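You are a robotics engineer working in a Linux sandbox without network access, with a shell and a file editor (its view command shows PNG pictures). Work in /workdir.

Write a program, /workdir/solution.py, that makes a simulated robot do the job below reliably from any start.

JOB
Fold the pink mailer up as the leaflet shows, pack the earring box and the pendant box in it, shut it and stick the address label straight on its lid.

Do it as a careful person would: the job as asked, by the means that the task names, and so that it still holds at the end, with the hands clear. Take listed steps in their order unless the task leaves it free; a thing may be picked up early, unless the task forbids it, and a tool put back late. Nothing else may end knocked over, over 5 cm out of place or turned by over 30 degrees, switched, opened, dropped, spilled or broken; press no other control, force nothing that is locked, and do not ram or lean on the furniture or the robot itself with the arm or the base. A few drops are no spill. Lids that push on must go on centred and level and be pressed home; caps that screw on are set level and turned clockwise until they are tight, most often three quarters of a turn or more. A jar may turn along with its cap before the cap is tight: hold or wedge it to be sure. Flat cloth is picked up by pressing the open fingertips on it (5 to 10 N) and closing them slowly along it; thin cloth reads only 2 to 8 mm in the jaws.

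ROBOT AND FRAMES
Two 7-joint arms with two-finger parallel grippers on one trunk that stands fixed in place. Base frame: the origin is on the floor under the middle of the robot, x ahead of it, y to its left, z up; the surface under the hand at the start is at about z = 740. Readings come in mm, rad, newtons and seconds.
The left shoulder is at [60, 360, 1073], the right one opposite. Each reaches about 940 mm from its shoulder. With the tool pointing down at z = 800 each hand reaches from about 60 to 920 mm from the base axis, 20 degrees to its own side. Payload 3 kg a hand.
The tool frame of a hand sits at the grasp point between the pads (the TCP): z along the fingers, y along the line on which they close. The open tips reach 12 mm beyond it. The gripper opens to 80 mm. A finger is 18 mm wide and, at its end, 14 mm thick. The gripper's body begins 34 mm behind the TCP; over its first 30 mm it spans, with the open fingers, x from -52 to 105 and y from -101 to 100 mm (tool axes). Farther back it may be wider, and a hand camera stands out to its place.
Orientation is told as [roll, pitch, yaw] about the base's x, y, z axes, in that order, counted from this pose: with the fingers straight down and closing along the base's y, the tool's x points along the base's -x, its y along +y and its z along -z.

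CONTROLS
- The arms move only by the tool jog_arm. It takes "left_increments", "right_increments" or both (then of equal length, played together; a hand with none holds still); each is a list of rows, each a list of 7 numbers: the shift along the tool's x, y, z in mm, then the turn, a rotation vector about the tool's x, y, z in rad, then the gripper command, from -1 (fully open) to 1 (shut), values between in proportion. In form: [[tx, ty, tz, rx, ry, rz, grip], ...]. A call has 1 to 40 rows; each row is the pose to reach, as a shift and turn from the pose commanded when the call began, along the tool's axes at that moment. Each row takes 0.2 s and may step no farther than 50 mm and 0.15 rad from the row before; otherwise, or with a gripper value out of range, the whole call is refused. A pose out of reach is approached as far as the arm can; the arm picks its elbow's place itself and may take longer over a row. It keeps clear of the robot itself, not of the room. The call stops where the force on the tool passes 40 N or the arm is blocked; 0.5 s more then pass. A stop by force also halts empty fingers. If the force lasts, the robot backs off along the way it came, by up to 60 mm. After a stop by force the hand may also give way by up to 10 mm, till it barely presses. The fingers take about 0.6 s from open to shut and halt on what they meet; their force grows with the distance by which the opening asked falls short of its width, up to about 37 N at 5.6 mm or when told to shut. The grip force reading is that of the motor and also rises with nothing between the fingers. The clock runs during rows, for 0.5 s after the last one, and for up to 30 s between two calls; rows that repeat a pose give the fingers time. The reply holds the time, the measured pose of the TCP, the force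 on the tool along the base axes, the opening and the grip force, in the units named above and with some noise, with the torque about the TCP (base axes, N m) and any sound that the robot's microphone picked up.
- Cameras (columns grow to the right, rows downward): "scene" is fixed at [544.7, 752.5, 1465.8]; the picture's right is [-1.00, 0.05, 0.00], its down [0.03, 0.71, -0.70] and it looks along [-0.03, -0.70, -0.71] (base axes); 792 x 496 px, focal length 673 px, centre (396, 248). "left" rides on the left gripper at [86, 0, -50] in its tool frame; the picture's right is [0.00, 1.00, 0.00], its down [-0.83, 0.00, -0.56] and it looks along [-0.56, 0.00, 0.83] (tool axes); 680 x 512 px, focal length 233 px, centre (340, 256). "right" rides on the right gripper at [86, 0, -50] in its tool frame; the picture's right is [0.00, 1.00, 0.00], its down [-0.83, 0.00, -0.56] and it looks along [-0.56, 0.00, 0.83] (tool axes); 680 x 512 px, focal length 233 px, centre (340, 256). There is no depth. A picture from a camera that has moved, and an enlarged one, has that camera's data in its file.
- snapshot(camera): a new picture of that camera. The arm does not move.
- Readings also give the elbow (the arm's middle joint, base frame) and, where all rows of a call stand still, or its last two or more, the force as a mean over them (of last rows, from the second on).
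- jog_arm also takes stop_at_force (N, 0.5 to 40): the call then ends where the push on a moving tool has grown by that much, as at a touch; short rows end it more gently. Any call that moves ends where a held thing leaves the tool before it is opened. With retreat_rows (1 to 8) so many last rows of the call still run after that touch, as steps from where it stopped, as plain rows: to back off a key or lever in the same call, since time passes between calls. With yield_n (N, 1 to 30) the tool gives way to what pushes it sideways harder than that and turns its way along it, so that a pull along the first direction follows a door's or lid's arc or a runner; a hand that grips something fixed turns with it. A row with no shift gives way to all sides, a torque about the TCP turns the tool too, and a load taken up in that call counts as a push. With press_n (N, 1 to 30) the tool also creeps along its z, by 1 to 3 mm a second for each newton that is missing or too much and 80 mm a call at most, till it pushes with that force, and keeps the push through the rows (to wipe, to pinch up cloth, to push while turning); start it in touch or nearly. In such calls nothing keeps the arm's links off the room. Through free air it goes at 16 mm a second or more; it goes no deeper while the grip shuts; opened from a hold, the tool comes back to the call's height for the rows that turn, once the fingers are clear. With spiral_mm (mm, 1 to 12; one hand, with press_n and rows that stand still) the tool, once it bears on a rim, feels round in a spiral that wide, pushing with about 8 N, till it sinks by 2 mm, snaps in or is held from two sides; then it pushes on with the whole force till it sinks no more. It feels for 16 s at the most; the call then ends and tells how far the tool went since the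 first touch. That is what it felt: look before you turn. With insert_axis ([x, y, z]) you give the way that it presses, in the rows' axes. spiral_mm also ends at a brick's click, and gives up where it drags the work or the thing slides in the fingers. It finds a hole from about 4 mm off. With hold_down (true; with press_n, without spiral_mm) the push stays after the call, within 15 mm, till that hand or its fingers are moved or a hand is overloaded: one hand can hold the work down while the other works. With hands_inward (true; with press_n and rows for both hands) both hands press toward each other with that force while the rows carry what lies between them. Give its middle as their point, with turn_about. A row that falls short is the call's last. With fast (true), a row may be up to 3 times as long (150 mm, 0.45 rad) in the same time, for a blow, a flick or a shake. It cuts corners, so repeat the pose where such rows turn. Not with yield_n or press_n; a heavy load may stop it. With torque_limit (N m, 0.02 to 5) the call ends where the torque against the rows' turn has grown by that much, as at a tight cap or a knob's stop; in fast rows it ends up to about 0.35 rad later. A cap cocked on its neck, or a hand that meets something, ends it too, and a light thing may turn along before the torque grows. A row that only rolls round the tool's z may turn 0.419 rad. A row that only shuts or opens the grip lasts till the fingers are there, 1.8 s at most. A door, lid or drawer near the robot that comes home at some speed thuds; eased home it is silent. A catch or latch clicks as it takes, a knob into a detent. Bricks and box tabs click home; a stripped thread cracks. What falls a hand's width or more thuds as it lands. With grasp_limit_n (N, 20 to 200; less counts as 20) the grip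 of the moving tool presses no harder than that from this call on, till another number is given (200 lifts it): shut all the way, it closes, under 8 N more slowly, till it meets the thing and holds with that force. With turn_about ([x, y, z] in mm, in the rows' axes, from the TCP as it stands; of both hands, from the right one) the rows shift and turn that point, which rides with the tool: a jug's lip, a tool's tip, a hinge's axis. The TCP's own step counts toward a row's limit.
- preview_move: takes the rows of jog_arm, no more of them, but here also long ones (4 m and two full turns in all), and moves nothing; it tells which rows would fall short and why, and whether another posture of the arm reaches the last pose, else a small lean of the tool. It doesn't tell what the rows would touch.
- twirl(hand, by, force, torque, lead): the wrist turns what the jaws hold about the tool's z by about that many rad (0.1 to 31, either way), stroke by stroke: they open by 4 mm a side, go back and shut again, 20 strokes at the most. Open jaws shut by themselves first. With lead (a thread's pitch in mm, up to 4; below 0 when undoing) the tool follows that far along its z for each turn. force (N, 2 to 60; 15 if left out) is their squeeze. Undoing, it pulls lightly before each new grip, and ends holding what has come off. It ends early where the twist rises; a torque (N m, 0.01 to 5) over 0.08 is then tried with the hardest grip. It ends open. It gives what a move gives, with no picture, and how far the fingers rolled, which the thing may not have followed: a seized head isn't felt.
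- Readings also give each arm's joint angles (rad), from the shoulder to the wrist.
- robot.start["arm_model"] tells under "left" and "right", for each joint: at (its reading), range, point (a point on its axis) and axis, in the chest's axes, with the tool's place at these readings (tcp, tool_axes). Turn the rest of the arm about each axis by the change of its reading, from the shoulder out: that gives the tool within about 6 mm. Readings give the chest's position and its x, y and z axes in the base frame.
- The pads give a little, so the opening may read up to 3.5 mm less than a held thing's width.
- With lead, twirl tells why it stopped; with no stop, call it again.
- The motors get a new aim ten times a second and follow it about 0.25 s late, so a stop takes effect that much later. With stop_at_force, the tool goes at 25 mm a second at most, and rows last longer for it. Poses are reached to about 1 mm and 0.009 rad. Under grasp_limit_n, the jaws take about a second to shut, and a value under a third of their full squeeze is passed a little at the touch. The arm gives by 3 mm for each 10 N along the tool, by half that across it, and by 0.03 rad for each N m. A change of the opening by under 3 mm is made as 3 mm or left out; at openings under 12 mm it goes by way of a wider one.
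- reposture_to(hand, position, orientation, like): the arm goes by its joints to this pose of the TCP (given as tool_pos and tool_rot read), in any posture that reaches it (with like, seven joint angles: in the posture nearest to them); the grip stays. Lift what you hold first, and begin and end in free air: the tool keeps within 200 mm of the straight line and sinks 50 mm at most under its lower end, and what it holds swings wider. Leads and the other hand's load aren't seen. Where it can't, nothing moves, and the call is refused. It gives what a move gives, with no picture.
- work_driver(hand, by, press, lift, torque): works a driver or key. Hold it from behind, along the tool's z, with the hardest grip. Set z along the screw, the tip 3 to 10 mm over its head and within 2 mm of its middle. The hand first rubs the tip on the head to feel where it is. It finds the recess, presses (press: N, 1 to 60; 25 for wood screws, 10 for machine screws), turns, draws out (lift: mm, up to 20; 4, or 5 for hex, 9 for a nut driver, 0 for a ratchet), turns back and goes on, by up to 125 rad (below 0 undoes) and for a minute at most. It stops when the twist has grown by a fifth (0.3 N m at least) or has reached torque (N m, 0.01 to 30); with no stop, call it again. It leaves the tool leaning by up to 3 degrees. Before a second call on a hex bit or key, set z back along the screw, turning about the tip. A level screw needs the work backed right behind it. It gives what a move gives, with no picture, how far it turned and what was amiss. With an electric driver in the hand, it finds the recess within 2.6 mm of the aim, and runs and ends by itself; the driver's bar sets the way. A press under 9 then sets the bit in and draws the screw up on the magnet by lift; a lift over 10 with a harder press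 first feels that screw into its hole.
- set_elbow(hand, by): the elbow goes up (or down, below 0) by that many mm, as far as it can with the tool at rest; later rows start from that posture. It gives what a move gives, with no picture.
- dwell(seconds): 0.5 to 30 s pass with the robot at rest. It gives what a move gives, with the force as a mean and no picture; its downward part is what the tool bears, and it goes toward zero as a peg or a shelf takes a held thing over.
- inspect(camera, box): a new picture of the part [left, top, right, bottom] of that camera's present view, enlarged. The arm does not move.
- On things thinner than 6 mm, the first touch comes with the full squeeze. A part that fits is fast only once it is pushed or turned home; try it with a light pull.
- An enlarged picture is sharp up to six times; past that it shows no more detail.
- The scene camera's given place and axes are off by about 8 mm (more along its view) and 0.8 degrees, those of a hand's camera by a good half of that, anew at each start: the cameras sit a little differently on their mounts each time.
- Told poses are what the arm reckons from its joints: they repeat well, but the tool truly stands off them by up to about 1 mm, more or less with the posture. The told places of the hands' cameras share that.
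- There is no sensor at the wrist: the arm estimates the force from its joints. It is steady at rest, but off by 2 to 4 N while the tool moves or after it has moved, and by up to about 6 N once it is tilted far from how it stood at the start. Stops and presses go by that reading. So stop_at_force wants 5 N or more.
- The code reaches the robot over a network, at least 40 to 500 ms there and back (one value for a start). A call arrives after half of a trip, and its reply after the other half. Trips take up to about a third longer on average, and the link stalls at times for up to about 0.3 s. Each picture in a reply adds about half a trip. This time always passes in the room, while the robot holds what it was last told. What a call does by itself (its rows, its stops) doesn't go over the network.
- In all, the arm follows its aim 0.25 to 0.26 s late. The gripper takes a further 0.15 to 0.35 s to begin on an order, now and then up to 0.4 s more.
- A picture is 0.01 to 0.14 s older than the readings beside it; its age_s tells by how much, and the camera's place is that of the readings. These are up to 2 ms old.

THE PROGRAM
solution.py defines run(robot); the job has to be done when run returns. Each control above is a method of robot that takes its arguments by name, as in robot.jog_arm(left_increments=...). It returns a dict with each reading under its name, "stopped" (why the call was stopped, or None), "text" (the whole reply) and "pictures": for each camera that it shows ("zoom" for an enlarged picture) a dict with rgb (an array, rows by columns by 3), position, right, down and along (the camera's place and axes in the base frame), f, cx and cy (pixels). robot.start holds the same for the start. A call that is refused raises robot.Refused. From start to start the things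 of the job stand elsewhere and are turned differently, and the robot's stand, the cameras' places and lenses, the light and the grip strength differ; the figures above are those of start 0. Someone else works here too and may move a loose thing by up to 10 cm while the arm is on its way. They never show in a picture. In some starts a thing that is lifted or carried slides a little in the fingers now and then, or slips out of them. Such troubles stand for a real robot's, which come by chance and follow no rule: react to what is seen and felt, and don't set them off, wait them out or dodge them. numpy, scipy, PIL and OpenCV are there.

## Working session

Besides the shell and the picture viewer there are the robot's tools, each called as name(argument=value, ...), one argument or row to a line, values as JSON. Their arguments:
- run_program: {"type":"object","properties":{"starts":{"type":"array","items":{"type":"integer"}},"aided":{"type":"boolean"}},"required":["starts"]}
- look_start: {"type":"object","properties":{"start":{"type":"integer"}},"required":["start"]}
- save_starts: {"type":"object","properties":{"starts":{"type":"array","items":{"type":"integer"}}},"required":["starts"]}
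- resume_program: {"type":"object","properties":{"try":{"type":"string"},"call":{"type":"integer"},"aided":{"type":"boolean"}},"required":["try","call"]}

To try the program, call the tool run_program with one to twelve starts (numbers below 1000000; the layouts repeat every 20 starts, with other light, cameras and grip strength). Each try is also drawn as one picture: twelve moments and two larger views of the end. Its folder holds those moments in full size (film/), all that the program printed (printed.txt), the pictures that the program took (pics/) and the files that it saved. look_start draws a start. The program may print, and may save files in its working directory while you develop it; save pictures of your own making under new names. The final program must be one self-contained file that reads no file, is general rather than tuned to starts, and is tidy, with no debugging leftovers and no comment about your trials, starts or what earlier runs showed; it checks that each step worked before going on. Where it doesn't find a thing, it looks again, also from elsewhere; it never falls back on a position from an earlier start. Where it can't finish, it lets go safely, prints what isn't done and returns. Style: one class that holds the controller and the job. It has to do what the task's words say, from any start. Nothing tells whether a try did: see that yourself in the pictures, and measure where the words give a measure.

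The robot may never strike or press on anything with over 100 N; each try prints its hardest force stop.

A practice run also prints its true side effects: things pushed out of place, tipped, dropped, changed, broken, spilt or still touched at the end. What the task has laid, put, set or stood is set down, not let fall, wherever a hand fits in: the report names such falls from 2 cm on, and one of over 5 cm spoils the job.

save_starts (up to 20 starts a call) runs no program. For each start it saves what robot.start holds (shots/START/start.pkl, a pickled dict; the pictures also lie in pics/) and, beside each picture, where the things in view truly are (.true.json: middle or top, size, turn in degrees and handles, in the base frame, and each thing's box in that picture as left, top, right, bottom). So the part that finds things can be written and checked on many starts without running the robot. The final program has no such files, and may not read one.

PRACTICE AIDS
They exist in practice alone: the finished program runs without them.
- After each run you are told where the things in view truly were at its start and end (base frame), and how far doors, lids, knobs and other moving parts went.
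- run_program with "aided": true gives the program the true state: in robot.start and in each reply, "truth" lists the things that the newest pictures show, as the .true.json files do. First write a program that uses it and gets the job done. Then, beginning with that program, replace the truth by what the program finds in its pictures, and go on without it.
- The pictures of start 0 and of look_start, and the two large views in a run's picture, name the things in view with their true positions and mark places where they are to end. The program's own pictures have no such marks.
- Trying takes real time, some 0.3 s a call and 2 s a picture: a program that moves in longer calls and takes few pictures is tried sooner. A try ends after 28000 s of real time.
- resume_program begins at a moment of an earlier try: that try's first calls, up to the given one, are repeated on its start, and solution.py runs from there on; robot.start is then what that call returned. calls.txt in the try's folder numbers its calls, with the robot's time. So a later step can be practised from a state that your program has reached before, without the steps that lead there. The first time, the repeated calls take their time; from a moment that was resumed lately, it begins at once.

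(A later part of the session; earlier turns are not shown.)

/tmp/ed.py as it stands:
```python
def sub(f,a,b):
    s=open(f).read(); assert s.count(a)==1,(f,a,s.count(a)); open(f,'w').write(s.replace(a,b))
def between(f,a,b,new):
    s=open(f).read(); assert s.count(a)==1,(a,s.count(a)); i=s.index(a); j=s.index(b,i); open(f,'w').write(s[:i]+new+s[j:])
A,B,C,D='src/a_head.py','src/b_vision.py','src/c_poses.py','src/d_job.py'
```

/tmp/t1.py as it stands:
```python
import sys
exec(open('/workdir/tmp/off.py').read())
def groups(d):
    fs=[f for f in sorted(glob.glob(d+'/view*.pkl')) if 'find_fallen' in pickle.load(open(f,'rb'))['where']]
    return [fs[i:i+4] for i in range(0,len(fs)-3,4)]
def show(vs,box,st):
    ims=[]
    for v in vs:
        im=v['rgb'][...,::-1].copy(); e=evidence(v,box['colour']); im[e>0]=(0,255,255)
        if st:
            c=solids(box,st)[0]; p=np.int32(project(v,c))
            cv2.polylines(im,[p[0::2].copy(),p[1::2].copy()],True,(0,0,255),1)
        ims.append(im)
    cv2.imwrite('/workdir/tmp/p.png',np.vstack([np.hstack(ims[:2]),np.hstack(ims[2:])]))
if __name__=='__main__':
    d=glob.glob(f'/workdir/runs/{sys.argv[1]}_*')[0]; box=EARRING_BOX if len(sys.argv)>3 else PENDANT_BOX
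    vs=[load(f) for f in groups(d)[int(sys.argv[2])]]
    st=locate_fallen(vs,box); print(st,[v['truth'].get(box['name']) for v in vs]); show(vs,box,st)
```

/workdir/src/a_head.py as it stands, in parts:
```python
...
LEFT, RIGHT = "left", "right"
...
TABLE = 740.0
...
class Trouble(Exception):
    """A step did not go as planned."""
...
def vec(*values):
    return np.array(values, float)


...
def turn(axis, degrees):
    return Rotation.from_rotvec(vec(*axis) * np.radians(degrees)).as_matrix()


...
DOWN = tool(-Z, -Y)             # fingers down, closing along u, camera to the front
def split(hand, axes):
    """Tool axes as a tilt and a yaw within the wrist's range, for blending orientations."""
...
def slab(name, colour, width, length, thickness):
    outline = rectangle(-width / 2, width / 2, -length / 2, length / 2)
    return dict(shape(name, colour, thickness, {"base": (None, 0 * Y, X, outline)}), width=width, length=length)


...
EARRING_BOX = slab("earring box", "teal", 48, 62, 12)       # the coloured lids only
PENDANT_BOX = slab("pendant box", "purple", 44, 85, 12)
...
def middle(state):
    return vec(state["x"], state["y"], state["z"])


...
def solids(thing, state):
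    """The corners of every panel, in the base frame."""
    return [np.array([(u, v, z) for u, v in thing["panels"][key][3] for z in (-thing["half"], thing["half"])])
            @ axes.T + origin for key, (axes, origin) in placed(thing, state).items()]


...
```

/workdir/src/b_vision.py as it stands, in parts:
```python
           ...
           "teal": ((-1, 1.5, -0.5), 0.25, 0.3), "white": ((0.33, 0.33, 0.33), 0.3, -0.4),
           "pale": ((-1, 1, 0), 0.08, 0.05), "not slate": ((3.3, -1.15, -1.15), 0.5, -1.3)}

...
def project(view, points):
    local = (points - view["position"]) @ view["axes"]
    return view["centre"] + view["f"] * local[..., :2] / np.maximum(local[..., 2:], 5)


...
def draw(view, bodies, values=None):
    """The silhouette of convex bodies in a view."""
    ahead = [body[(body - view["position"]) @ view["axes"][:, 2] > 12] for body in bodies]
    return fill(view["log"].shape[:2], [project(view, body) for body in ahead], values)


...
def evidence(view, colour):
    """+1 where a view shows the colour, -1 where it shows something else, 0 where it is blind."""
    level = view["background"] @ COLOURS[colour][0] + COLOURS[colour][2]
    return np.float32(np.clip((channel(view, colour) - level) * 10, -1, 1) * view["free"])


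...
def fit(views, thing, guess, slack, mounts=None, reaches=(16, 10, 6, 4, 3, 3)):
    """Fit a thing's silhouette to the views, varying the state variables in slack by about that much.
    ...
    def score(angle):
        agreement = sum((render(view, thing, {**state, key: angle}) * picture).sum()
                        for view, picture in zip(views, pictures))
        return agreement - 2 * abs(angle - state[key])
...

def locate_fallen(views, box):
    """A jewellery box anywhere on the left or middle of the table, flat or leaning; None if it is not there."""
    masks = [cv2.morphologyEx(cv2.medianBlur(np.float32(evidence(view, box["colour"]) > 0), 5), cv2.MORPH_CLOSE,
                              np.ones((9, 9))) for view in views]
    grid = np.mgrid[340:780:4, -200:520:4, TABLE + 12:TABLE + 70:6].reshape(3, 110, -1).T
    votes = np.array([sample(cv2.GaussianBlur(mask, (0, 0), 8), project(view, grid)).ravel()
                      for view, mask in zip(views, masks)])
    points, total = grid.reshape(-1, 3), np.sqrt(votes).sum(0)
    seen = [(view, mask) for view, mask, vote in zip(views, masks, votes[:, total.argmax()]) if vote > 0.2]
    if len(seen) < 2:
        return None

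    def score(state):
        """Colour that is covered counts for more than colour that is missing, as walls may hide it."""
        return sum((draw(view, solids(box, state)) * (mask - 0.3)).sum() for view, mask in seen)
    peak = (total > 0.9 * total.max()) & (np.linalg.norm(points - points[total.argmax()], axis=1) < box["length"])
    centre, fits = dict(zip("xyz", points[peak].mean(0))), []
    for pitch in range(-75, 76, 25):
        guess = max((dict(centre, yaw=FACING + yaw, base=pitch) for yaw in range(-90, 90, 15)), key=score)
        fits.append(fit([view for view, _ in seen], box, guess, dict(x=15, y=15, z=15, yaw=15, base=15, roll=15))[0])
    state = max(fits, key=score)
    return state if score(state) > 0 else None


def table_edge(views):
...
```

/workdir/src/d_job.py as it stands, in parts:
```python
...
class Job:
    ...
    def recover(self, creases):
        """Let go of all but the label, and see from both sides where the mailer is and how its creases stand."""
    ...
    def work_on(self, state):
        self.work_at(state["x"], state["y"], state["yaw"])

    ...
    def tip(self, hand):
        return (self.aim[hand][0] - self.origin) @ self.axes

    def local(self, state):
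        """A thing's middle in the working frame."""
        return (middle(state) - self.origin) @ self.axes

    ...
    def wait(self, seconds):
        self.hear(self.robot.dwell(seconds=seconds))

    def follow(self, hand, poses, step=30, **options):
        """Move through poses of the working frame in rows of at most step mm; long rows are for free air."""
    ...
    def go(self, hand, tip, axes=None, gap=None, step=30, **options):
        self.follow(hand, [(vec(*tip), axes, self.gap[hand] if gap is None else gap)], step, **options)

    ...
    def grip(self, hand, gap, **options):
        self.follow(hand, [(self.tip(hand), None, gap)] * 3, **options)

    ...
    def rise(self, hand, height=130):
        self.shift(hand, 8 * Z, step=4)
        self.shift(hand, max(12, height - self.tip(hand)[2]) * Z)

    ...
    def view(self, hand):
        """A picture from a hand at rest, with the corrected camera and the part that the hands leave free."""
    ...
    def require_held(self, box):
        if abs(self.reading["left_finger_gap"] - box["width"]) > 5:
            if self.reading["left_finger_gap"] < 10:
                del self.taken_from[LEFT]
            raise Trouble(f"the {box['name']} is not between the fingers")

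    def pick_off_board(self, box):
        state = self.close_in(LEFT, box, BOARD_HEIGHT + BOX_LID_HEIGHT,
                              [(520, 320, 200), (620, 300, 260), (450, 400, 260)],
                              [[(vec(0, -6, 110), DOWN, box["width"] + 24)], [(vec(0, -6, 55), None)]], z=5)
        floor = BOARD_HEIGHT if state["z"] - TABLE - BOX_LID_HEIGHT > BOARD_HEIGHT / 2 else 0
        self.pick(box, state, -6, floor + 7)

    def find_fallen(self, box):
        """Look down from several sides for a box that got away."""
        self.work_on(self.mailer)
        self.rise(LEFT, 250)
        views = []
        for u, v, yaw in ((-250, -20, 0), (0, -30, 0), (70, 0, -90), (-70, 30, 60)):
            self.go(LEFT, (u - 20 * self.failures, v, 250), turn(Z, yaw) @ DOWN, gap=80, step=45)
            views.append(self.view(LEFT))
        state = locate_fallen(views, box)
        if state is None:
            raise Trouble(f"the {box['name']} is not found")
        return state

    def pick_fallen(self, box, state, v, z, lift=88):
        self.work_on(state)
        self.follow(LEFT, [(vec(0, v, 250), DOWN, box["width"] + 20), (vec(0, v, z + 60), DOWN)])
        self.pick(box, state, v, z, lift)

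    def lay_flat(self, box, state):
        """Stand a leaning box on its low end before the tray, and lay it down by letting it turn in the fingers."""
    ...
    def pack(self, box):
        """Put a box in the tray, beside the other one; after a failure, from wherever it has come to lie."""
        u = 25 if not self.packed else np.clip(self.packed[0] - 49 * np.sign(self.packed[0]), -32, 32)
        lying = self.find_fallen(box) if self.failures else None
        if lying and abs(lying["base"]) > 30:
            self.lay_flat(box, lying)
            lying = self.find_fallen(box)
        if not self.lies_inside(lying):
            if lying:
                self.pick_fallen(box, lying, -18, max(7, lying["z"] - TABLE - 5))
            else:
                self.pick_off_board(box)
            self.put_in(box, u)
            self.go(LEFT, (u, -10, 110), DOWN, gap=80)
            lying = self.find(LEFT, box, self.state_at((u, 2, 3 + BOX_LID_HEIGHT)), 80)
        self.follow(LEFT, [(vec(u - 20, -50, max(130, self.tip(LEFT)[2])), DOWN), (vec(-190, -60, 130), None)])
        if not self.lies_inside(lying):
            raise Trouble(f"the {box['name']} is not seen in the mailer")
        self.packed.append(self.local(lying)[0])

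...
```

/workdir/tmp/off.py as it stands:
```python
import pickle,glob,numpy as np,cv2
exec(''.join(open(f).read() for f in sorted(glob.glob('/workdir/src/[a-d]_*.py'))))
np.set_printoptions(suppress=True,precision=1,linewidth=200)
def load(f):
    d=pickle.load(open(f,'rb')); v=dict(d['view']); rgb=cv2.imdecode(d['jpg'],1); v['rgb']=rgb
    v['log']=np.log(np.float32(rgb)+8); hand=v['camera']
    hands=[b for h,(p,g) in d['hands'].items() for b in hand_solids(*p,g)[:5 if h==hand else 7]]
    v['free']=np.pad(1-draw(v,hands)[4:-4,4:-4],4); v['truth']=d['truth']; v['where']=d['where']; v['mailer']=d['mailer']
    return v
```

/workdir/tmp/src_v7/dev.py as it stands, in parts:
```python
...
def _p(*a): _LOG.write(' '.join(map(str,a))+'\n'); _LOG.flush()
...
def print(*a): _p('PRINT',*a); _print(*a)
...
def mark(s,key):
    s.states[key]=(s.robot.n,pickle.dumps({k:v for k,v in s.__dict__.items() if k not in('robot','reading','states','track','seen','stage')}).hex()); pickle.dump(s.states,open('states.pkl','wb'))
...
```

resume_program(
  try="096_start2012",
  call=363,
  aided=true,
)

```text
start 2012: the program ran to its end; ended at 768 s after 46 calls; force stops 0; side effects: none; picture: runs/109_start2012/film.png
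truly, at the start (base frame, mm): pink mailer middle [473.0, -28.0, 741.0], turned -69.0 degrees; earring box middle [534.0, 352.0, 760.0], turned -114.0 degrees; pink mailer inside top [477.0, -26.0, 743.0], turned -69.0 degrees; pendant box middle [635.0, 307.0, 760.0], turned -114.0 degrees; address label middle [558.0, -312.0, 815.0], turned -65.0 degrees; label feeder middle [597.0, -294.0, 777.0], turned -65.0 degrees; pink mailer left inner wall middle [408.0, 141.0, 741.0], turned to 0.0 degrees (shut 90.0, open 0.0); pink mailer left back ear middle [513.0, 99.0, 741.0], turned to 0.0 degrees (shut 90.0, open 0.0); pink mailer left wall top middle [420.0, 110.0, 741.0], turned to 0.0 degrees (shut 90.0, open 0.0); pink mailer left lid wing middle [595.0, 121.0, 741.0], turned to 0.0 degrees (shut 90.0, open 0.0); pink mailer right inner wall middle [538.0, -197.0, 741.0], turned to 0.0 degrees (shut 90.0, open 0.0); pink mailer left outer wall middle [432.0, 79.0, 741.0], turned to -0.0 degrees (shut 90.0, open 0.0); pink mailer right wall top middle [526.0, -166.0, 741.0], turned to 0.0 degrees (shut 90.0, open 0.0); order board middle [589.0, 328.0, 745.0], turned -114.0 degrees; pink mailer right back ear middle [588.0, -94.0, 741.0], turned to 0.0 degrees (shut 90.0, open 0.0); pink mailer right outer wall middle [514.0, -134.0, 741.0], turned to -0.0 degrees (shut 90.0, open 0.0)
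truly, at the end (base frame, mm): pink mailer middle [519.0, 31.0, 741.0], turned -90.0 degrees; earring box middle [534.0, 352.0, 760.0], turned -114.0 degrees; pink mailer inside top [523.0, 31.0, 743.0], turned -90.0 degrees; pendant box middle [397.0, -13.0, 749.0], turned -59.0 degrees; address label middle [558.0, -312.0, 815.0], turned -65.0 degrees; pink mailer front wall middle [465.0, 31.0, 772.0], turned to 89.2 degrees (shut 90.0, open 0.0); pink mailer right wall top middle [520.0, -49.0, 803.0], turned to 88.8 degrees (shut 90.0, open 0.0); pink mailer left wall top middle [519.0, 111.0, 802.0], turned to 90.7 degrees (shut 90.0, open 0.0); pink mailer right inner wall middle [520.0, -45.0, 773.0], turned to 90.5 degrees (shut 90.0, open 0.0); pink mailer left inner wall middle [519.0, 108.0, 772.0], turned to 88.7 degrees (shut 90.0, open 0.0); pink mailer right outer wall middle [520.0, -52.0, 772.0], turned to 89.5 degrees (shut 90.0, open 0.0); pink mailer left outer wall middle [519.0, 115.0, 772.0], turned to 89.5 degrees (shut 90.0, open 0.0); pink mailer back wall middle [574.0, 32.0, 772.0], turned to 89.3 degrees (shut 90.0, open 0.0); pink mailer lid middle [575.0, 32.0, 855.0], turned to 0.3 degrees (shut 90.0, open 0.0); pink mailer right lid wing middle [575.0, -63.0, 855.0], turned to 0.3 degrees (shut 90.0, open 0.0); pink mailer left lid wing middle [574.0, 126.0, 855.0], turned to 0.2 degrees (shut 90.0, open 0.0)
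truly, parts that move: pink mailer left inner wall turns from 90 (shut) to 0 (open) degrees: 0 at the start, 0 to 88.7 on the way, 88.7 at the end; pink mailer left back ear turns from 90 (shut) to 0 (open) degrees: 0 at the start, 0 to 0 on the way, 0 at the end; pink mailer left wall top turns from 90 (shut) to 0 (open) degrees: 0 at the start, 0 to 90.7 on the way, 90.7 at the end; pink mailer left lid wing turns from 90 (shut) to 0 (open) degrees: 0 at the start, 0 to 0.2 on the way, 0.2 at the end; pink mailer right inner wall turns from 90 (shut) to 0 (open) degrees: 0 at the start, 0 to 90.5 on the way, 90.5 at the end; pink mailer left outer wall turns from 90 (shut) to 0 (open) degrees: -0 at the start, -0 to 89.5 on the way, 89.5 at the end; pink mailer right wall top turns from 90 (shut) to 0 (open) degrees: 0 at the start, 0 to 88.8 on the way, 88.8 at the end; pink mailer right back ear turns from 90 (shut) to 0 (open) degrees: 0 at the start, 0 to 0 on the way, 0 at the end
```

```bash
cd /workdir && ./lv 109_2012 'DROP|FALLEN|inside|Trace|Error|Trouble|STOP|F#|HEARD' 200
```

```text
 F#367 close_in:934,pick_off_board:1242,drops:1609,exp:1622 pendant box [636.3 306.1 -114.5 23. 0. ] err [1.3 -0.9 -0.5]
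 F#371 close_in:942,pick_off_board:1242,drops:1609,exp:1622 pendant box [635.4 306.4 -114.4 22.3 0. ] err [0.4 -0.6 -0.4]
 F#374 close_in:942,pick_off_board:1242,drops:1609,exp:1622 pendant box [635.3 306.1 -114.4 21.9 0. ] err [0.3 -0.9 -0.4]
DROP 25 -35 379
 FALLEN#400 (array([25.9, -28.7, 46.3]), array([-90. , -57.3, -0. ])) true [24.7 -30.4 43. ] -90.0 56 True
 STOP 408 jog_arm stopped in row 5 (left hand): the held thing left the tool; the commanded pose is now the measured one | follow:1547,lay_flat:1273,drops:1618,exp:1622
Traceback (most recent call last):
<run_path>.Trouble: the pendant box is not between the fingers
```

```bash
cd /workdir && ./lv 109_2012 '.' 200 | grep -A14 FALLEN; sed -n 1273p solution.py; tail -3 runs/109_start2012/calls.txt | cut -c1-200
```

```text
 FALLEN#400 (array([25.9, -28.7, 46.3]), array([-90. , -57.3, -0. ])) true [24.7 -30.4 43. ] -90.0 56 True
 m#402 settle:790,pick_fallen:1263,lay_flat:1269,drops:1618,exp:1622 l[0. -6.5 107.4] e[-0.4 0.2 1.1] a0.5 F[-1 0 -1] g64.1 oF[-1 2 0] q4:0.83 
 m#402 pick_fallen:1263,lay_flat:1269,drops:1618,exp:1622 l[0. -6.5 107.4] e[-0.4 0.2 1.1] a0.5 F[-1 0 -1] g64.1 oF[-1 2 0] q4:0.83 
 m#403 pick:1226,pick_fallen:1264,lay_flat:1269,drops:1618,exp:1622 l[0. -6.5 68.4] e[-0.4 0.3 0.8] a0.4 F[0 -1 -1] g64.1 oF[-1 2 0] q4:0.84 
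 m#404 pick:1227,pick_fallen:1264,lay_flat:1269,drops:1618,exp:1622 l[0. -6.5 47.4] e[-0.2 0.3 0.6] a0.5 F[-1 0 0] g64.1 oF[0 2 0] q4:0.85 
 m#405 pick:1228,pick_fallen:1264,lay_flat:1269,drops:1618,exp:1622 l[0. -6.5 47.4] e[-0.2 0.3 0.5] a0.5 F[-1 0 0] g43.0 oF[-1 2 0] q4:0.85 
 m#406 pick:1231,pick_fallen:1264,lay_flat:1269,drops:1618,exp:1622 l[0. -6.5 59.4] e[-0.1 -0.3 0.5] a0.5 F[-1 0 -1] g43.0 oF[-1 2 0] q4:0.85 
 m#407 pick:1232,pick_fallen:1264,lay_flat:1269,drops:1618,exp:1622 l[0. -6.5 130. ] e[-0.8 -0.2 1.1] a0.4 F[-1 0 -2] g43.0 oF[-1 3 0] q4:0.83 
 STOP 408 jog_arm stopped in row 5 (left hand): the held thing left the tool; the commanded pose is now the measured one | follow:1547,lay_flat:1273,drops:1618,exp:1622
 m#409 lay_flat:1273,drops:1618,exp:1622 l[-0. -91.9 58.3] e[-0.1 -0.8 0.5] a0.2 F[-1 0 -1] g0.7 oF[-1 2 0] q4:0.64 
Traceback (most recent call last):
 File "solution.py", line 1575, in run
 try: exp(j) if 'exp' in globals() else j.run()
 ~~~^^^
 File "solution.py", line 1622, in exp
        self.follow(LEFT, [(vec(*arc[0][0][:2], z), DOWN) for z in (130, arc[0][0][2] + 15)], step=20)
407 764.5 s jog_arm
408 766.0 s jog_arm
409 767.5 s jog_arm
```

View /workdir/runs/109_start2012/film.png

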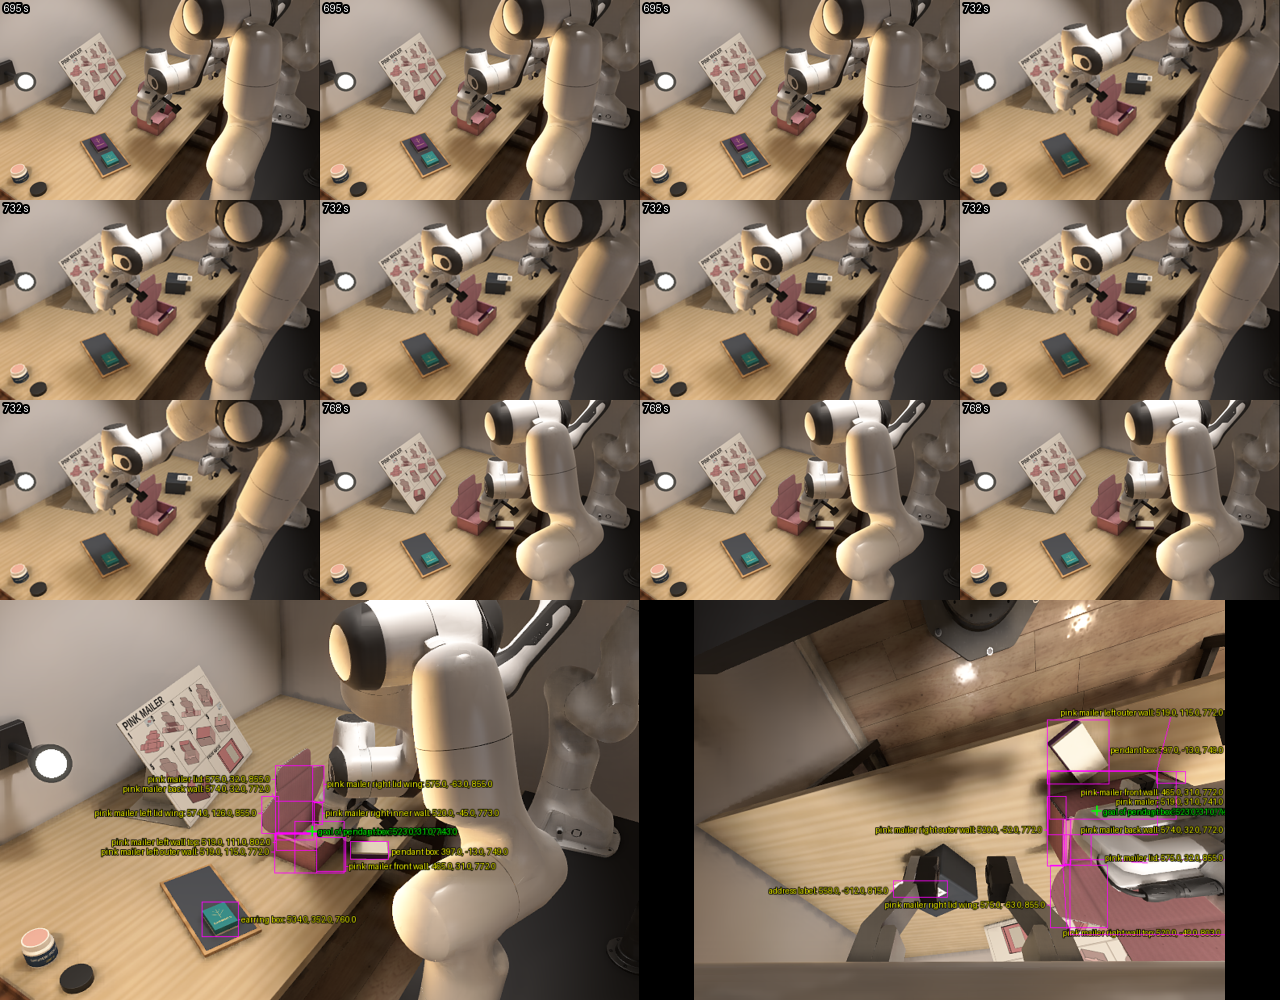

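```bash
cd /workdir && cat > /tmp/t5.py <<'EOF'
__name__='x'
exec(open('/tmp/t1.py').read())
np.set_printoptions(precision=2)
vs=[load(f) for f in groups('/workdir/runs/108_start2012')[6]]
st=dict(x=393,y=-24,z=757,yaw=-79)
for v in vs[:3]:
    m=cv2.erode(draw(v,solids(slab('a','pale',40,80,0),st)),np.ones((3,3)))>0.5
    a=v['log'][m]-v['background']; print('cream R-G',np.percentile(a[:,0]-a[:,1],(10,50,90)),'B-G',np.percentile(a[:,2]-a[:,1],(10,50,90)),'G',np.percentile(a[:,1],(10,50,90)))
    m=draw(v,solids(slab('a','pale',300,90,0),dict(x=400,y=220,z=740,yaw=-90)))*v['free']>0.5
    if m.any():
        a=v['log'][m]-v['background']; print(' wood R-G',np.percentile(a[:,0]-a[:,1],(10,50,90)),'B-G',np.percentile(a[:,2]-a[:,1],(10,50,90)),'G',np.percentile(a[:,1],(10,50,90)))
box=dict(PENDANT_BOX,colour='pale')
st=locate_fallen(vs,box); print(st); show(vs,box,st)
EOF
python3 /tmp/t5.py
```

```text
cream R-G [-0.24 -0.23 -0.21] B-G [0.08 0.08 0.09] G [0.39 0.41 0.43]
 wood R-G [-0.11 -0.08 -0.05] B-G [-0.1  -0.04 -0.02] G [0.07 0.23 0.29]
cream R-G [-0.17 -0.16 -0.14] B-G [0.06 0.07 0.08] G [0.03 0.18 0.26]
 wood R-G [-0.07 -0.06 -0.02] B-G [-0.12 -0.08 -0.06] G [-0.38  0.02  0.11]
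cream R-G [-0.16 -0.14 -0.11] B-G [0.01 0.06 0.07] G [-0.25  0.04  0.22]
 wood R-G [-0.08 -0.06 -0.05] B-G [-0.11 -0.07 -0.04] G [-0.14 -0.06  0.07]
{'x': np.float64(378.3860166265275), 'y': np.float64(81.15785212388505), 'z': np.float64(770.4707150004623), 'yaw': np.float64(-1.2151422253146862), 'base': np.float64(-24.899783044854168), 'roll': np.float64(13.34061692887025)}
```

View /workdir/tmp/p.png

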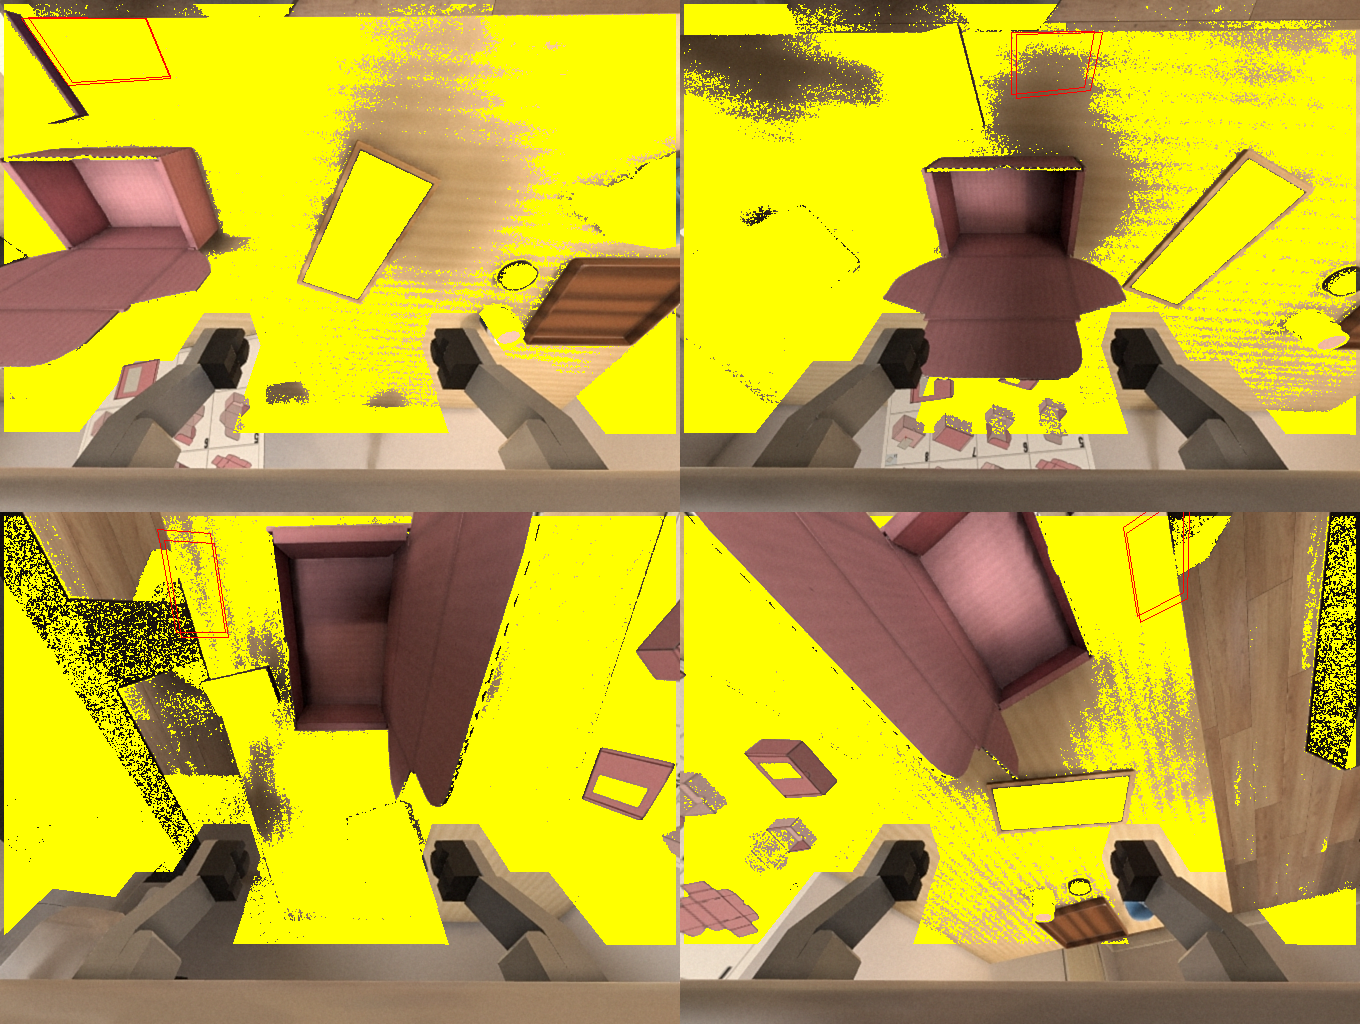

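```bash
cd /workdir && python3 - <<'EOF'
exec(open('/tmp/ed.py').read())
sub(B,'''"not slate": ((3.3, -1.15, -1.15), 0.5, -1.3)}''','''"not slate": ((3.3, -1.15, -1.15), 0.5, -1.3),
           "cream": ((-1.5, 0.8, 0.7), 0.1, 0.17)}''')
sub(B,'''def locate_fallen(views, box):
    """A jewellery box anywhere on the left or middle of the table, flat or leaning; None if it is not there."""''',
'''def locate_fallen(views, box, around, reach):
    """A jewellery box within reach of a point on the table, flat or leaning; None if it is not there."""''')
sub(B,'''    grid = np.mgrid[340:780:4, -200:520:4, TABLE + 12:TABLE + 70:6].reshape(3, 110, -1).T
''','''    grid = np.mgrid[-reach:reach:4, -reach:reach:4, 12:70:6].reshape(3, reach // 2, -1).T + around
''')
between(D,'    def find_fallen','    def pick_fallen','''    def find_fallen(self, box):
        """Look down from several sides for a box that got away; returns the part that shows, and its state.

        A box that fell on a wall of the tray may lie near it with its cream underside up.
        """
        self.work_on(self.mailer)
        self.rise(LEFT, 250)
        views = []
        for u, v, yaw in ((-250, -20, 0), (0, -30, 0), (70, 0, -90), (-70, 30, 60)):
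            self.go(LEFT, (u - 20 * self.failures, v, 250), turn(Z, yaw) @ DOWN, gap=80, step=45)
            views.append(self.view(LEFT))
        underside = slab(box["name"], "cream", box["width"], box["length"], 6)
        for shown, around, reach in ((box, (-130, 0, 0), 340), (underside, (0, -50, 0), 120)):
            state = locate_fallen(views, shown, self.origin + self.axes @ around, reach)
            if state:
                return shown, state
        raise Trouble(f"the {box['name']} is not found")

''')
sub(D,'''        lying = self.find_fallen(box) if self.failures else None''','''        box, lying = self.find_fallen(box) if self.failures else (box, None)''')
sub(D,'''            lying = self.find_fallen(box)''','''            box, lying = self.find_fallen(box)''')
EOF
cat > /tmp/t1.py <<'EOF'
import sys,time
exec(open('/workdir/tmp/off.py').read())
def groups(d):
    fs=[f for f in sorted(glob.glob(d+'/view*.pkl')) if 'find_fallen' in pickle.load(open(f,'rb'))['where']]
    return [fs[i:i+4] for i in range(0,len(fs)-3,4)]
def show(vs,box,st):
    ims=[]
    for v in vs:
        im=v['rgb'][...,::-1].copy(); e=evidence(v,box['colour']); im[e>0]=(0,255,255)
        if st:
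            c=solids(box,st)[0]; p=np.int32(project(v,c))
            cv2.polylines(im,[p[0::2].copy(),p[1::2].copy()],True,(0,0,255),1)
        ims.append(im)
    cv2.imwrite('/workdir/tmp/p.png',cv2.resize(np.vstack([np.hstack(ims[:2]),np.hstack(ims[2:])]),None,fx=.75,fy=.75))
def both(vs,box):
    m=vs[0]['mailer']; o=vec(m['x'],m['y'],TABLE); ax=turn(Z,m['yaw']); under=slab(box['name'],'cream',box['width'],box['length'],6)
    return [(b,locate_fallen(vs,b,o+ax@a,r)) for b,a,r in ((box,(-130,0,0),340),(under,(0,-50,0),120))]
if __name__=='__main__':
    for r in sys.argv[1:]:
        r,*e=r.split(':'); d=glob.glob(f'/workdir/runs/{r}_*')[0]; box=EARRING_BOX if 'e' in e else PENDANT_BOX; pick=[int(x) for x in e if x.isdigit()]
        for i,g in enumerate(groups(d)):
            if pick and i not in pick: continue
            vs=[load(f) for f in g]; t=next((v['truth'][box['name']] for v in vs if box['name'] in v['truth']),None); res=both(vs,box)
            print(r,i,*[st and (middle(st)-t['centre'],vec(st['yaw'],st['base'],st.get('roll',0))) for b,st in res],'true',t['centre'],t['yaw'],t['tilt'])
            if pick: show(vs,*res['u' in e])
EOF
python3 /tmp/t1.py 106 107 108 109 108:6:u | sed 's/array//g'
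```

```text
106 0 (([0.4, 0.5, 4.4]), ([-91. ,  -0.9,  -5.9])) (([-167.5, -185.8,   34.3]), ([ -1.4, -49. , -11.5])) true [509.0, 256.0, 749.0] -92.0 0
107 0 (([-0. , -0. ,  4.4]), ([-89.2,  -1.2,  -6.6])) (([-179.6, -214.6,    2.4]), ([-6.8,  9.6, -7.8])) true [509.0, 255.0, 749.0] -90.0 0
107 1 (([-0.7, -0.1,  3.6]), ([-90.1,  -1.7,  -9.5])) (([ -70.8, -131.9,   47.2]), ([-163.7,   21.7,   13.3])) true [426.0, 182.0, 749.0] -91.0 0
108 0 (([ 0.3, -0.3,  4.4]), ([-88.1,  -1.2,  -6.3])) (([-159.7, -206.3,   32.3]), ([-173.3,    7.5,   20.9])) true [509.0, 256.0, 749.0] -89.0 0
108 1 (([-1. , -0. ,  3.3]), ([-93.3,  -1.5,  -9.8])) (([ -76.9, -101.8,   40.2]), ([-137.1,   73.2,   -2.6])) true [425.0, 179.0, 749.0] -94.0 0
108 2 (([-2.9, -0.9,  1.2]), ([-89. ,  46.7,   0.7])) (([-76.2,  58.2,  13.1]), ([-127.1,   74.2,    1.7])) true [428.0, 15.0, 777.0] -91.0 46
108 3 (([-0.4, -0.9,  3. ]), ([-89.8,   0.1,   2.9])) (([-49.9,  42.6,  45.8]), ([-121.5,   75.3,    3.1])) true [407.0, 30.0, 749.0] -90.0 0
108 4 (([-2.5, -1.4,  1.1]), ([-87.6,  60. ,  -0. ])) (([-91.2,  62.3,  17.2]), ([ -0.7, -48. , -11.8])) true [441.0, 5.0, 781.0] -89.0 60
108 5 (([-1. , -1.4,  3.2]), ([-89.7,  -0. ,   3.4])) (([-78.5,  28.7,  -0.6]), ([ 0.7, -3.5, -2.3])) true [406.0, 30.0, 749.0] -90.0 0
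108 6 None (([-1.1, -0.5,  9.1]), ([-78.2,   1. ,  11.3])) true [393.0, -24.0, 749.0] -79.0 180
109 0 (([ 1.7, -1.2,  3.3]), ([-90. , -57.3,  -0. ])) (([-137.8,   46.8,    6.1]), ([-163.4,   21.9,   14.9])) true [490.0, 6.0, 783.0] -90.0 56
108 6 None (([-1.1, -0.5,  9.1]), ([-78.2,   1. ,  11.3])) true [393.0, -24.0, 749.0] -79.0 180
```

View /workdir/tmp/p.png

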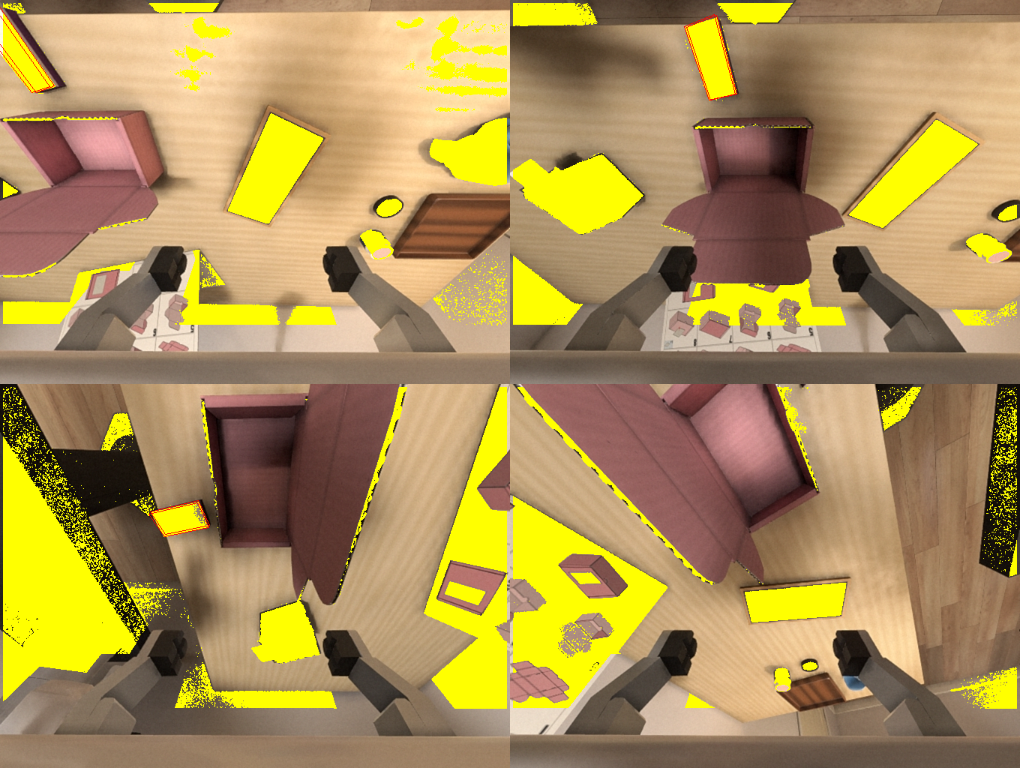

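```bash
cd /workdir && python3 - <<'EOF'
exec(open('/tmp/ed.py').read())
sub(B,'''        fits.append(fit([view for view, _ in seen], box, guess, dict(x=15, y=15, z=15, yaw=15, base=15, roll=15))[0])
    state = max(fits, key=score)
    return state if score(state) > 0 else None
''','''        fits.append(fit([view for view, _ in seen], box, guess, dict(x=15, y=15, z=15, yaw=15, base=15, roll=15))[0])
    state = max(fits, key=score)
    print(len(seen), [round(float(fit([view], box, state, dict(x=1, y=1), reaches=(3,))[2]), 2) for view, _ in seen])
    return state if score(state) > 0 else None
''')
sub(D,'(underside, (0, -50, 0), 120)','(underside, (0, -30, 0), 110)')
EOF
sed -i 's/(0,-50,0),120/(0,-30,0),110/' /tmp/t1.py; python3 /tmp/t1.py 106 107 108 109 | sed 's/array//g'
```

```text
3 [0.94, 0.95, 1.0]
2 [0.53, 0.51]
106 0 (([0.4, 0.5, 4.4]), ([-91. ,  -0.9,  -5.9])) None true [509.0, 256.0, 749.0] -92.0 0
3 [0.95, 0.94, 1.0]
107 0 (([-0. , -0. ,  4.4]), ([-89.2,  -1.2,  -6.6])) None true [509.0, 255.0, 749.0] -90.0 0
3 [0.78, 1.0, 0.95]
107 1 (([-0.7, -0.1,  3.6]), ([-90.1,  -1.7,  -9.5])) None true [426.0, 182.0, 749.0] -91.0 0
3 [0.94, 0.92, 1.0]
108 0 (([ 0.3, -0.3,  4.4]), ([-88.1,  -1.2,  -6.3])) None true [509.0, 256.0, 749.0] -89.0 0
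3 [0.78, 1.0, 0.97]
108 1 (([-1. , -0. ,  3.3]), ([-93.3,  -1.5,  -9.8])) None true [425.0, 179.0, 749.0] -94.0 0
4 [1.0, 1.0, 0.84, 1.0]
3 [0.73, 0.85, 0.17]
108 2 (([-2.9, -0.9,  1.2]), ([-89. ,  46.7,   0.7])) (([38.2, -1.5, 13.8]), ([-88.7, -77. ,  -1.2])) true [428.0, 15.0, 777.0] -91.0 46
4 [1.0, 1.0, 0.98, 1.0]
108 3 (([-0.4, -0.9,  3. ]), ([-89.8,   0.1,   2.9])) None true [407.0, 30.0, 749.0] -90.0 0
4 [1.0, 0.86, 0.98, 1.0]
108 4 (([-2.5, -1.4,  1.1]), ([-87.6,  60. ,  -0. ])) None true [441.0, 5.0, 781.0] -89.0 60
4 [1.0, 1.0, 0.98, 1.0]
108 5 (([-1. , -1.4,  3.2]), ([-89.7,  -0. ,   3.4])) None true [406.0, 30.0, 749.0] -90.0 0
3 [0.97, 0.88, 0.84]
108 6 None (([-1.1, -0.5,  9.1]), ([-78.2,   1. ,  11.4])) true [393.0, -24.0, 749.0] -79.0 180
4 [0.97, 1.0, 0.98, 0.77]
3 [0.56, 0.63, 0.32]
109 0 (([ 1.7, -1.2,  3.3]), ([-90. , -57.3,  -0. ])) (([-31. ,  -9.3,  46.2]), ([-86.2, -78.3,  11.6])) true [490.0, 6.0, 783.0] -90.0 56
```

```bash
cd /workdir && python3 - <<'EOF'
exec(open('/tmp/ed.py').read())
between(B,"        fits.append(fit([view for view, _ in seen]","def table_edge",'''        fits.append(fit([view for view, _ in seen], box, guess, dict(x=15, y=15, z=15, yaw=15, base=15, roll=15)))
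    state, _, share = max(fits, key=lambda found: score(found[0]))
    return state if score(state) > 0 and share > 0.35 else None


''')
EOF
python3 /tmp/t1.py 108 109 | sed 's/array//g'
cat > /tmp/x.py <<'EOF'
_ff=Job.find_fallen
def _log_ff(s,box):
    try: b,st=_ff(s,box)
    except Trouble: b,st=box,None
    t=s.robot.th.get(box['name'])
    _p(f' FALLEN#{s.robot.n}',b['colour'],st and (s.local(st),vec(st['yaw'],st['base'],st.get('roll',0))),'true',s.local(dict(zip('xyz',t['centre']))),t['yaw'],t['tilt'],box['name'] in s.robot.fresh)
    if st is None: raise Trouble('nf')
    return b,st
Job.find_fallen=_log_ff
def drops(s,box,places):
    """drop, then let the real step recover; take the box out again for the next drop"""
    s.pick_off_board(box); name='pack the '+box['name']
    for k,(u,v,*z) in enumerate(places):
        z=z[0] if z else 88
        s.work_on(s.mailer); _p('DROP',u,v,s.robot.n); ahead=-s.taken_from[LEFT][1][1]
        if s.tip(LEFT)[0]<-150<u: s.follow(LEFT,[(vec(-150,-100,88),DOWN),(vec(u,-100,88),DOWN)],step=20)
        s.go(LEFT,(u,v-ahead,z),DOWN,step=20); s.grip(LEFT,box['width']+4,grasp_limit_n=200); del s.taken_from[LEFT]; s.wait(1)
        mark(s,f'{u},{v}')
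        for s.failures in (1,2,3):
            try:
                if s.failures>1: s.recover([])
                s.pack(box); break
            except Trouble as e: _p('Trouble',e)
        else: return
        t=s.robot.th[box['name']]; st=dict(zip('xyz',t['centre']),yaw=(t['yaw']+180)%180-180)
        _p('inside',s.local(st),t['yaw'],t['tilt'],s.packed)
        if k+1<len(places):
            s.packed.pop(); u0,v0,_=s.local(st); s.work_on(s.mailer)
            s.go(LEFT,(u0,-50,130),DOWN,gap=box['width']+6); s.go(LEFT,(u0,0,100)); s.go(LEFT,(u0,0,21),step=6); s.grip(LEFT,0,grasp_limit_n=20)
            s.taken_from[LEFT]=st,vec(0,-v0,18),DOWN; s.go(LEFT,(u0,0,95),step=6); s.require_held(box)
def exp(s):
    drops(s,PENDANT_BOX,PLACES)
PLACES=[(25,-35),(25,-22),(25,-62),(-20,-42),(0,-10),(25,-48),(25,-55)]
EOF
./mk2 x 96_2013 13
```

```text
108 0 (([ 0.3, -0.3,  4.4]), ([-88.1,  -1.2,  -6.3])) None true [509.0, 256.0, 749.0] -89.0 0
108 1 (([-1. , -0. ,  3.3]), ([-93.3,  -1.5,  -9.8])) None true [425.0, 179.0, 749.0] -94.0 0
108 2 (([-2.9, -0.9,  1.2]), ([-89. ,  46.7,   0.7])) None true [428.0, 15.0, 777.0] -91.0 46
108 3 (([-0.4, -0.9,  3. ]), ([-89.8,   0.1,   2.9])) None true [407.0, 30.0, 749.0] -90.0 0
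108 4 (([-2.5, -1.4,  1.1]), ([-87.6,  60. ,  -0. ])) None true [441.0, 5.0, 781.0] -89.0 60
108 5 (([-1. , -1.4,  3.2]), ([-89.7,  -0. ,   3.4])) None true [406.0, 30.0, 749.0] -90.0 0
108 6 None (([-1.1, -0.5,  9.1]), ([-78.2,   1. ,  11.4])) true [393.0, -24.0, 749.0] -79.0 180
109 0 (([ 1.7, -1.2,  3.3]), ([-90. , -57.3,  -0. ])) None true [490.0, 6.0, 783.0] -90.0 56
resume 096_start2013 call 297
```

resume_program(
  try="096_start2013",
  call=297,
  aided=true,
)

```text
start 2013: the program ran to its end; ended at 709 s after 80 calls; force stops 0; side effects: none; picture: runs/110_start2013/film.png
truly, at the start (base frame, mm): pink mailer middle [505.0, 15.0, 741.0], turned -96.0 degrees; earring box middle [524.0, 349.0, 760.0], turned -100.0 degrees; pink mailer inside top [509.0, 15.0, 743.0], turned -96.0 degrees; pendant box middle [633.0, 329.0, 760.0], turned -100.0 degrees; address label middle [504.0, -332.0, 815.0], turned -61.0 degrees; order board middle [583.0, 338.0, 745.0], turned -100.0 degrees; pink mailer left inner wall middle [523.0, 195.0, 741.0], turned to 0.0 degrees (shut 90.0, open 0.0); pink mailer left wall top middle [520.0, 162.0, 741.0], turned to 0.0 degrees (shut 90.0, open 0.0); pink mailer left back ear middle [598.0, 110.0, 741.0], turned to 0.0 degrees (shut 90.0, open 0.0); pink mailer left outer wall middle [516.0, 129.0, 741.0], turned to -0.0 degrees (shut 90.0, open 0.0); label feeder middle [541.0, -311.0, 777.0], turned -61.0 degrees; pink mailer left lid wing middle [681.0, 93.0, 741.0], turned to 0.0 degrees (shut 90.0, open 0.0); pink mailer left front ear middle [433.0, 126.0, 741.0], turned to -0.0 degrees (shut 90.0, open 0.0); pink mailer right lid wing middle [663.0, -95.0, 741.0], turned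 to 0.0 degrees (shut 90.0, open 0.0); pink mailer right back ear middle [578.0, -96.0, 741.0], turned to 0.0 degrees (shut 90.0, open 0.0); pink mailer right inner wall middle [488.0, -165.0, 741.0], turned to 0.0 degrees (shut 90.0, open 0.0)
truly, at the end (base frame, mm): pink mailer middle [523.0, 26.0, 741.0], turned -91.0 degrees; earring box middle [524.0, 349.0, 760.0], turned -100.0 degrees; pink mailer inside top [527.0, 26.0, 743.0], turned -91.0 degrees; pendant box middle [522.0, 4.0, 752.0], turned -91.0 degrees; address label middle [504.0, -332.0, 815.0], turned -61.0 degrees; pink mailer lid middle [578.0, 25.0, 855.0], turned to -0.1 degrees (shut 90.0, open 0.0); pink mailer right wall top middle [522.0, -55.0, 802.0], turned to 91.3 degrees (shut 90.0, open 0.0); pink mailer right lid wing middle [577.0, -69.0, 855.0], turned to 0.7 degrees (shut 90.0, open 0.0); pink mailer right inner wall middle [522.0, -51.0, 772.0], turned to 88.0 degrees (shut 90.0, open 0.0); pink mailer back wall middle [577.0, 25.0, 772.0], turned to 89.3 degrees (shut 90.0, open 0.0); pink mailer front wall middle [468.0, 26.0, 772.0], turned to 89.6 degrees (shut 90.0, open 0.0); pink mailer right outer wall middle [522.0, -58.0, 772.0], turned to 89.5 degrees (shut 90.0, open 0.0); pink mailer tuck flap middle [579.0, 25.0, 934.0], turned to 0.0 degrees (shut 90.0, open 0.0); pink mailer left wall top middle [523.0, 106.0, 803.0], turned to 88.3 degrees (shut 90.0, open 0.0); pink mailer left inner wall middle [523.0, 102.0, 773.0], turned to 91.1 degrees (shut 90.0, open 0.0); pink mailer left lid wing middle [579.0, 120.0, 855.0], turned to 0.2 degrees (shut 90.0, open 0.0)
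truly, parts that move: pink mailer left inner wall turns from 90 (shut) to 0 (open) degrees: 0 at the start, 0 to 107.5 on the way, 91.1 at the end; pink mailer left wall top turns from 90 (shut) to 0 (open) degrees: 0 at the start, -0.1 to 98.9 on the way, 88.3 at the end; pink mailer left back ear turns from 90 (shut) to 0 (open) degrees: 0 at the start, 0 to 149.5 on the way, 89.5 at the end; pink mailer left outer wall turns from 90 (shut) to 0 (open) degrees: -0 at the start, -0 to 90.4 on the way, 89.5 at the end; pink mailer left lid wing turns from 90 (shut) to 0 (open) degrees: 0 at the start, 0 to 0.2 on the way, 0.2 at the end; pink mailer left front ear turns from 90 (shut) to 0 (open) degrees: -0 at the start, -29.7 to 147.2 on the way, 89.5 at the end; pink mailer right lid wing turns from 90 (shut) to 0 (open) degrees: 0 at the start, 0 to 0.7 on the way, 0.7 at the end; pink mailer right back ear turns from 90 (shut) to 0 (open) degrees: 0 at the start, 0 to 145 on the way, 89.5 at the end
```

```bash
cd /workdir && ./lv 110_2013 'DROP|FALLEN|inside|Trace|Error|Trouble|STOP|F#|HEARD' 200 | sed 's/array//g;s/drops:[0-9]*,exp:[0-9]*//'
```

```text
 F#300 close_in:935,pick_off_board:1243, pendant box [634.8 328.5 -100.5 23. 0. ] err [1.8 -0.5 -0.5]
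 F#303 close_in:943,pick_off_board:1243, pendant box [632.3 328.7 -100.4 26.9 0. ] err [-0.7 -0.3 -0.4]
 F#306 close_in:943,pick_off_board:1243, pendant box [632.2 328.6 -100.4 25.1 0. ] err [-0.8 -0.4 -0.4]
DROP 25 -35 311
 FALLEN#329 purple (([31. , -26.1, 44.2]), ([-89.5, -54.2, 0.4])) true [29.9 -28.8 42. ] -89.0 53 True
 FALLEN#352 purple (([1. , -114. , 12.6]), ([-90.2, 0. , 3.1])) true [1.3 -113.9 9. ] -90.0 0 True
 F#363 put_in:1294,pack:1321, pendant box [522.3 4.2 -90. 90.3 1.9] err [4.3 0.2 0. ]
 F#371 pack:1323, pendant box [522. 4.2 -90.6 15. 0. ] err [1. 0.2 -0.6]
inside [25.2 -2. 12. ] -90.0 0 [np.float64(25.030529216250407)]
Traceback (most recent call last):
<run_path>.Trouble: the pendant box is not between the fingers
```

```bash
cd /workdir && sed -i 's/s.go(LEFT,(u0,0,21),step=6)/s.go(LEFT,(u0,0,26),step=6); s.go(LEFT,(u0,0,16.5),step=1.5)/; s/^PLACES=.*/PLACES=[(25,-22),(25,-62),(-20,-42),(0,-10),(25,-48),(25,-55)]/; s/(u0,0,95),step=6/(u0,0,99),step=6/' /tmp/x.py && sed -i 's/z=z\[0\] if z else 88/z=z[0] if z else 88+8*(k>0)/' /tmp/x.py && ./mk2 x 96_2013 13
```

```text
resume 096_start2013 call 297
```

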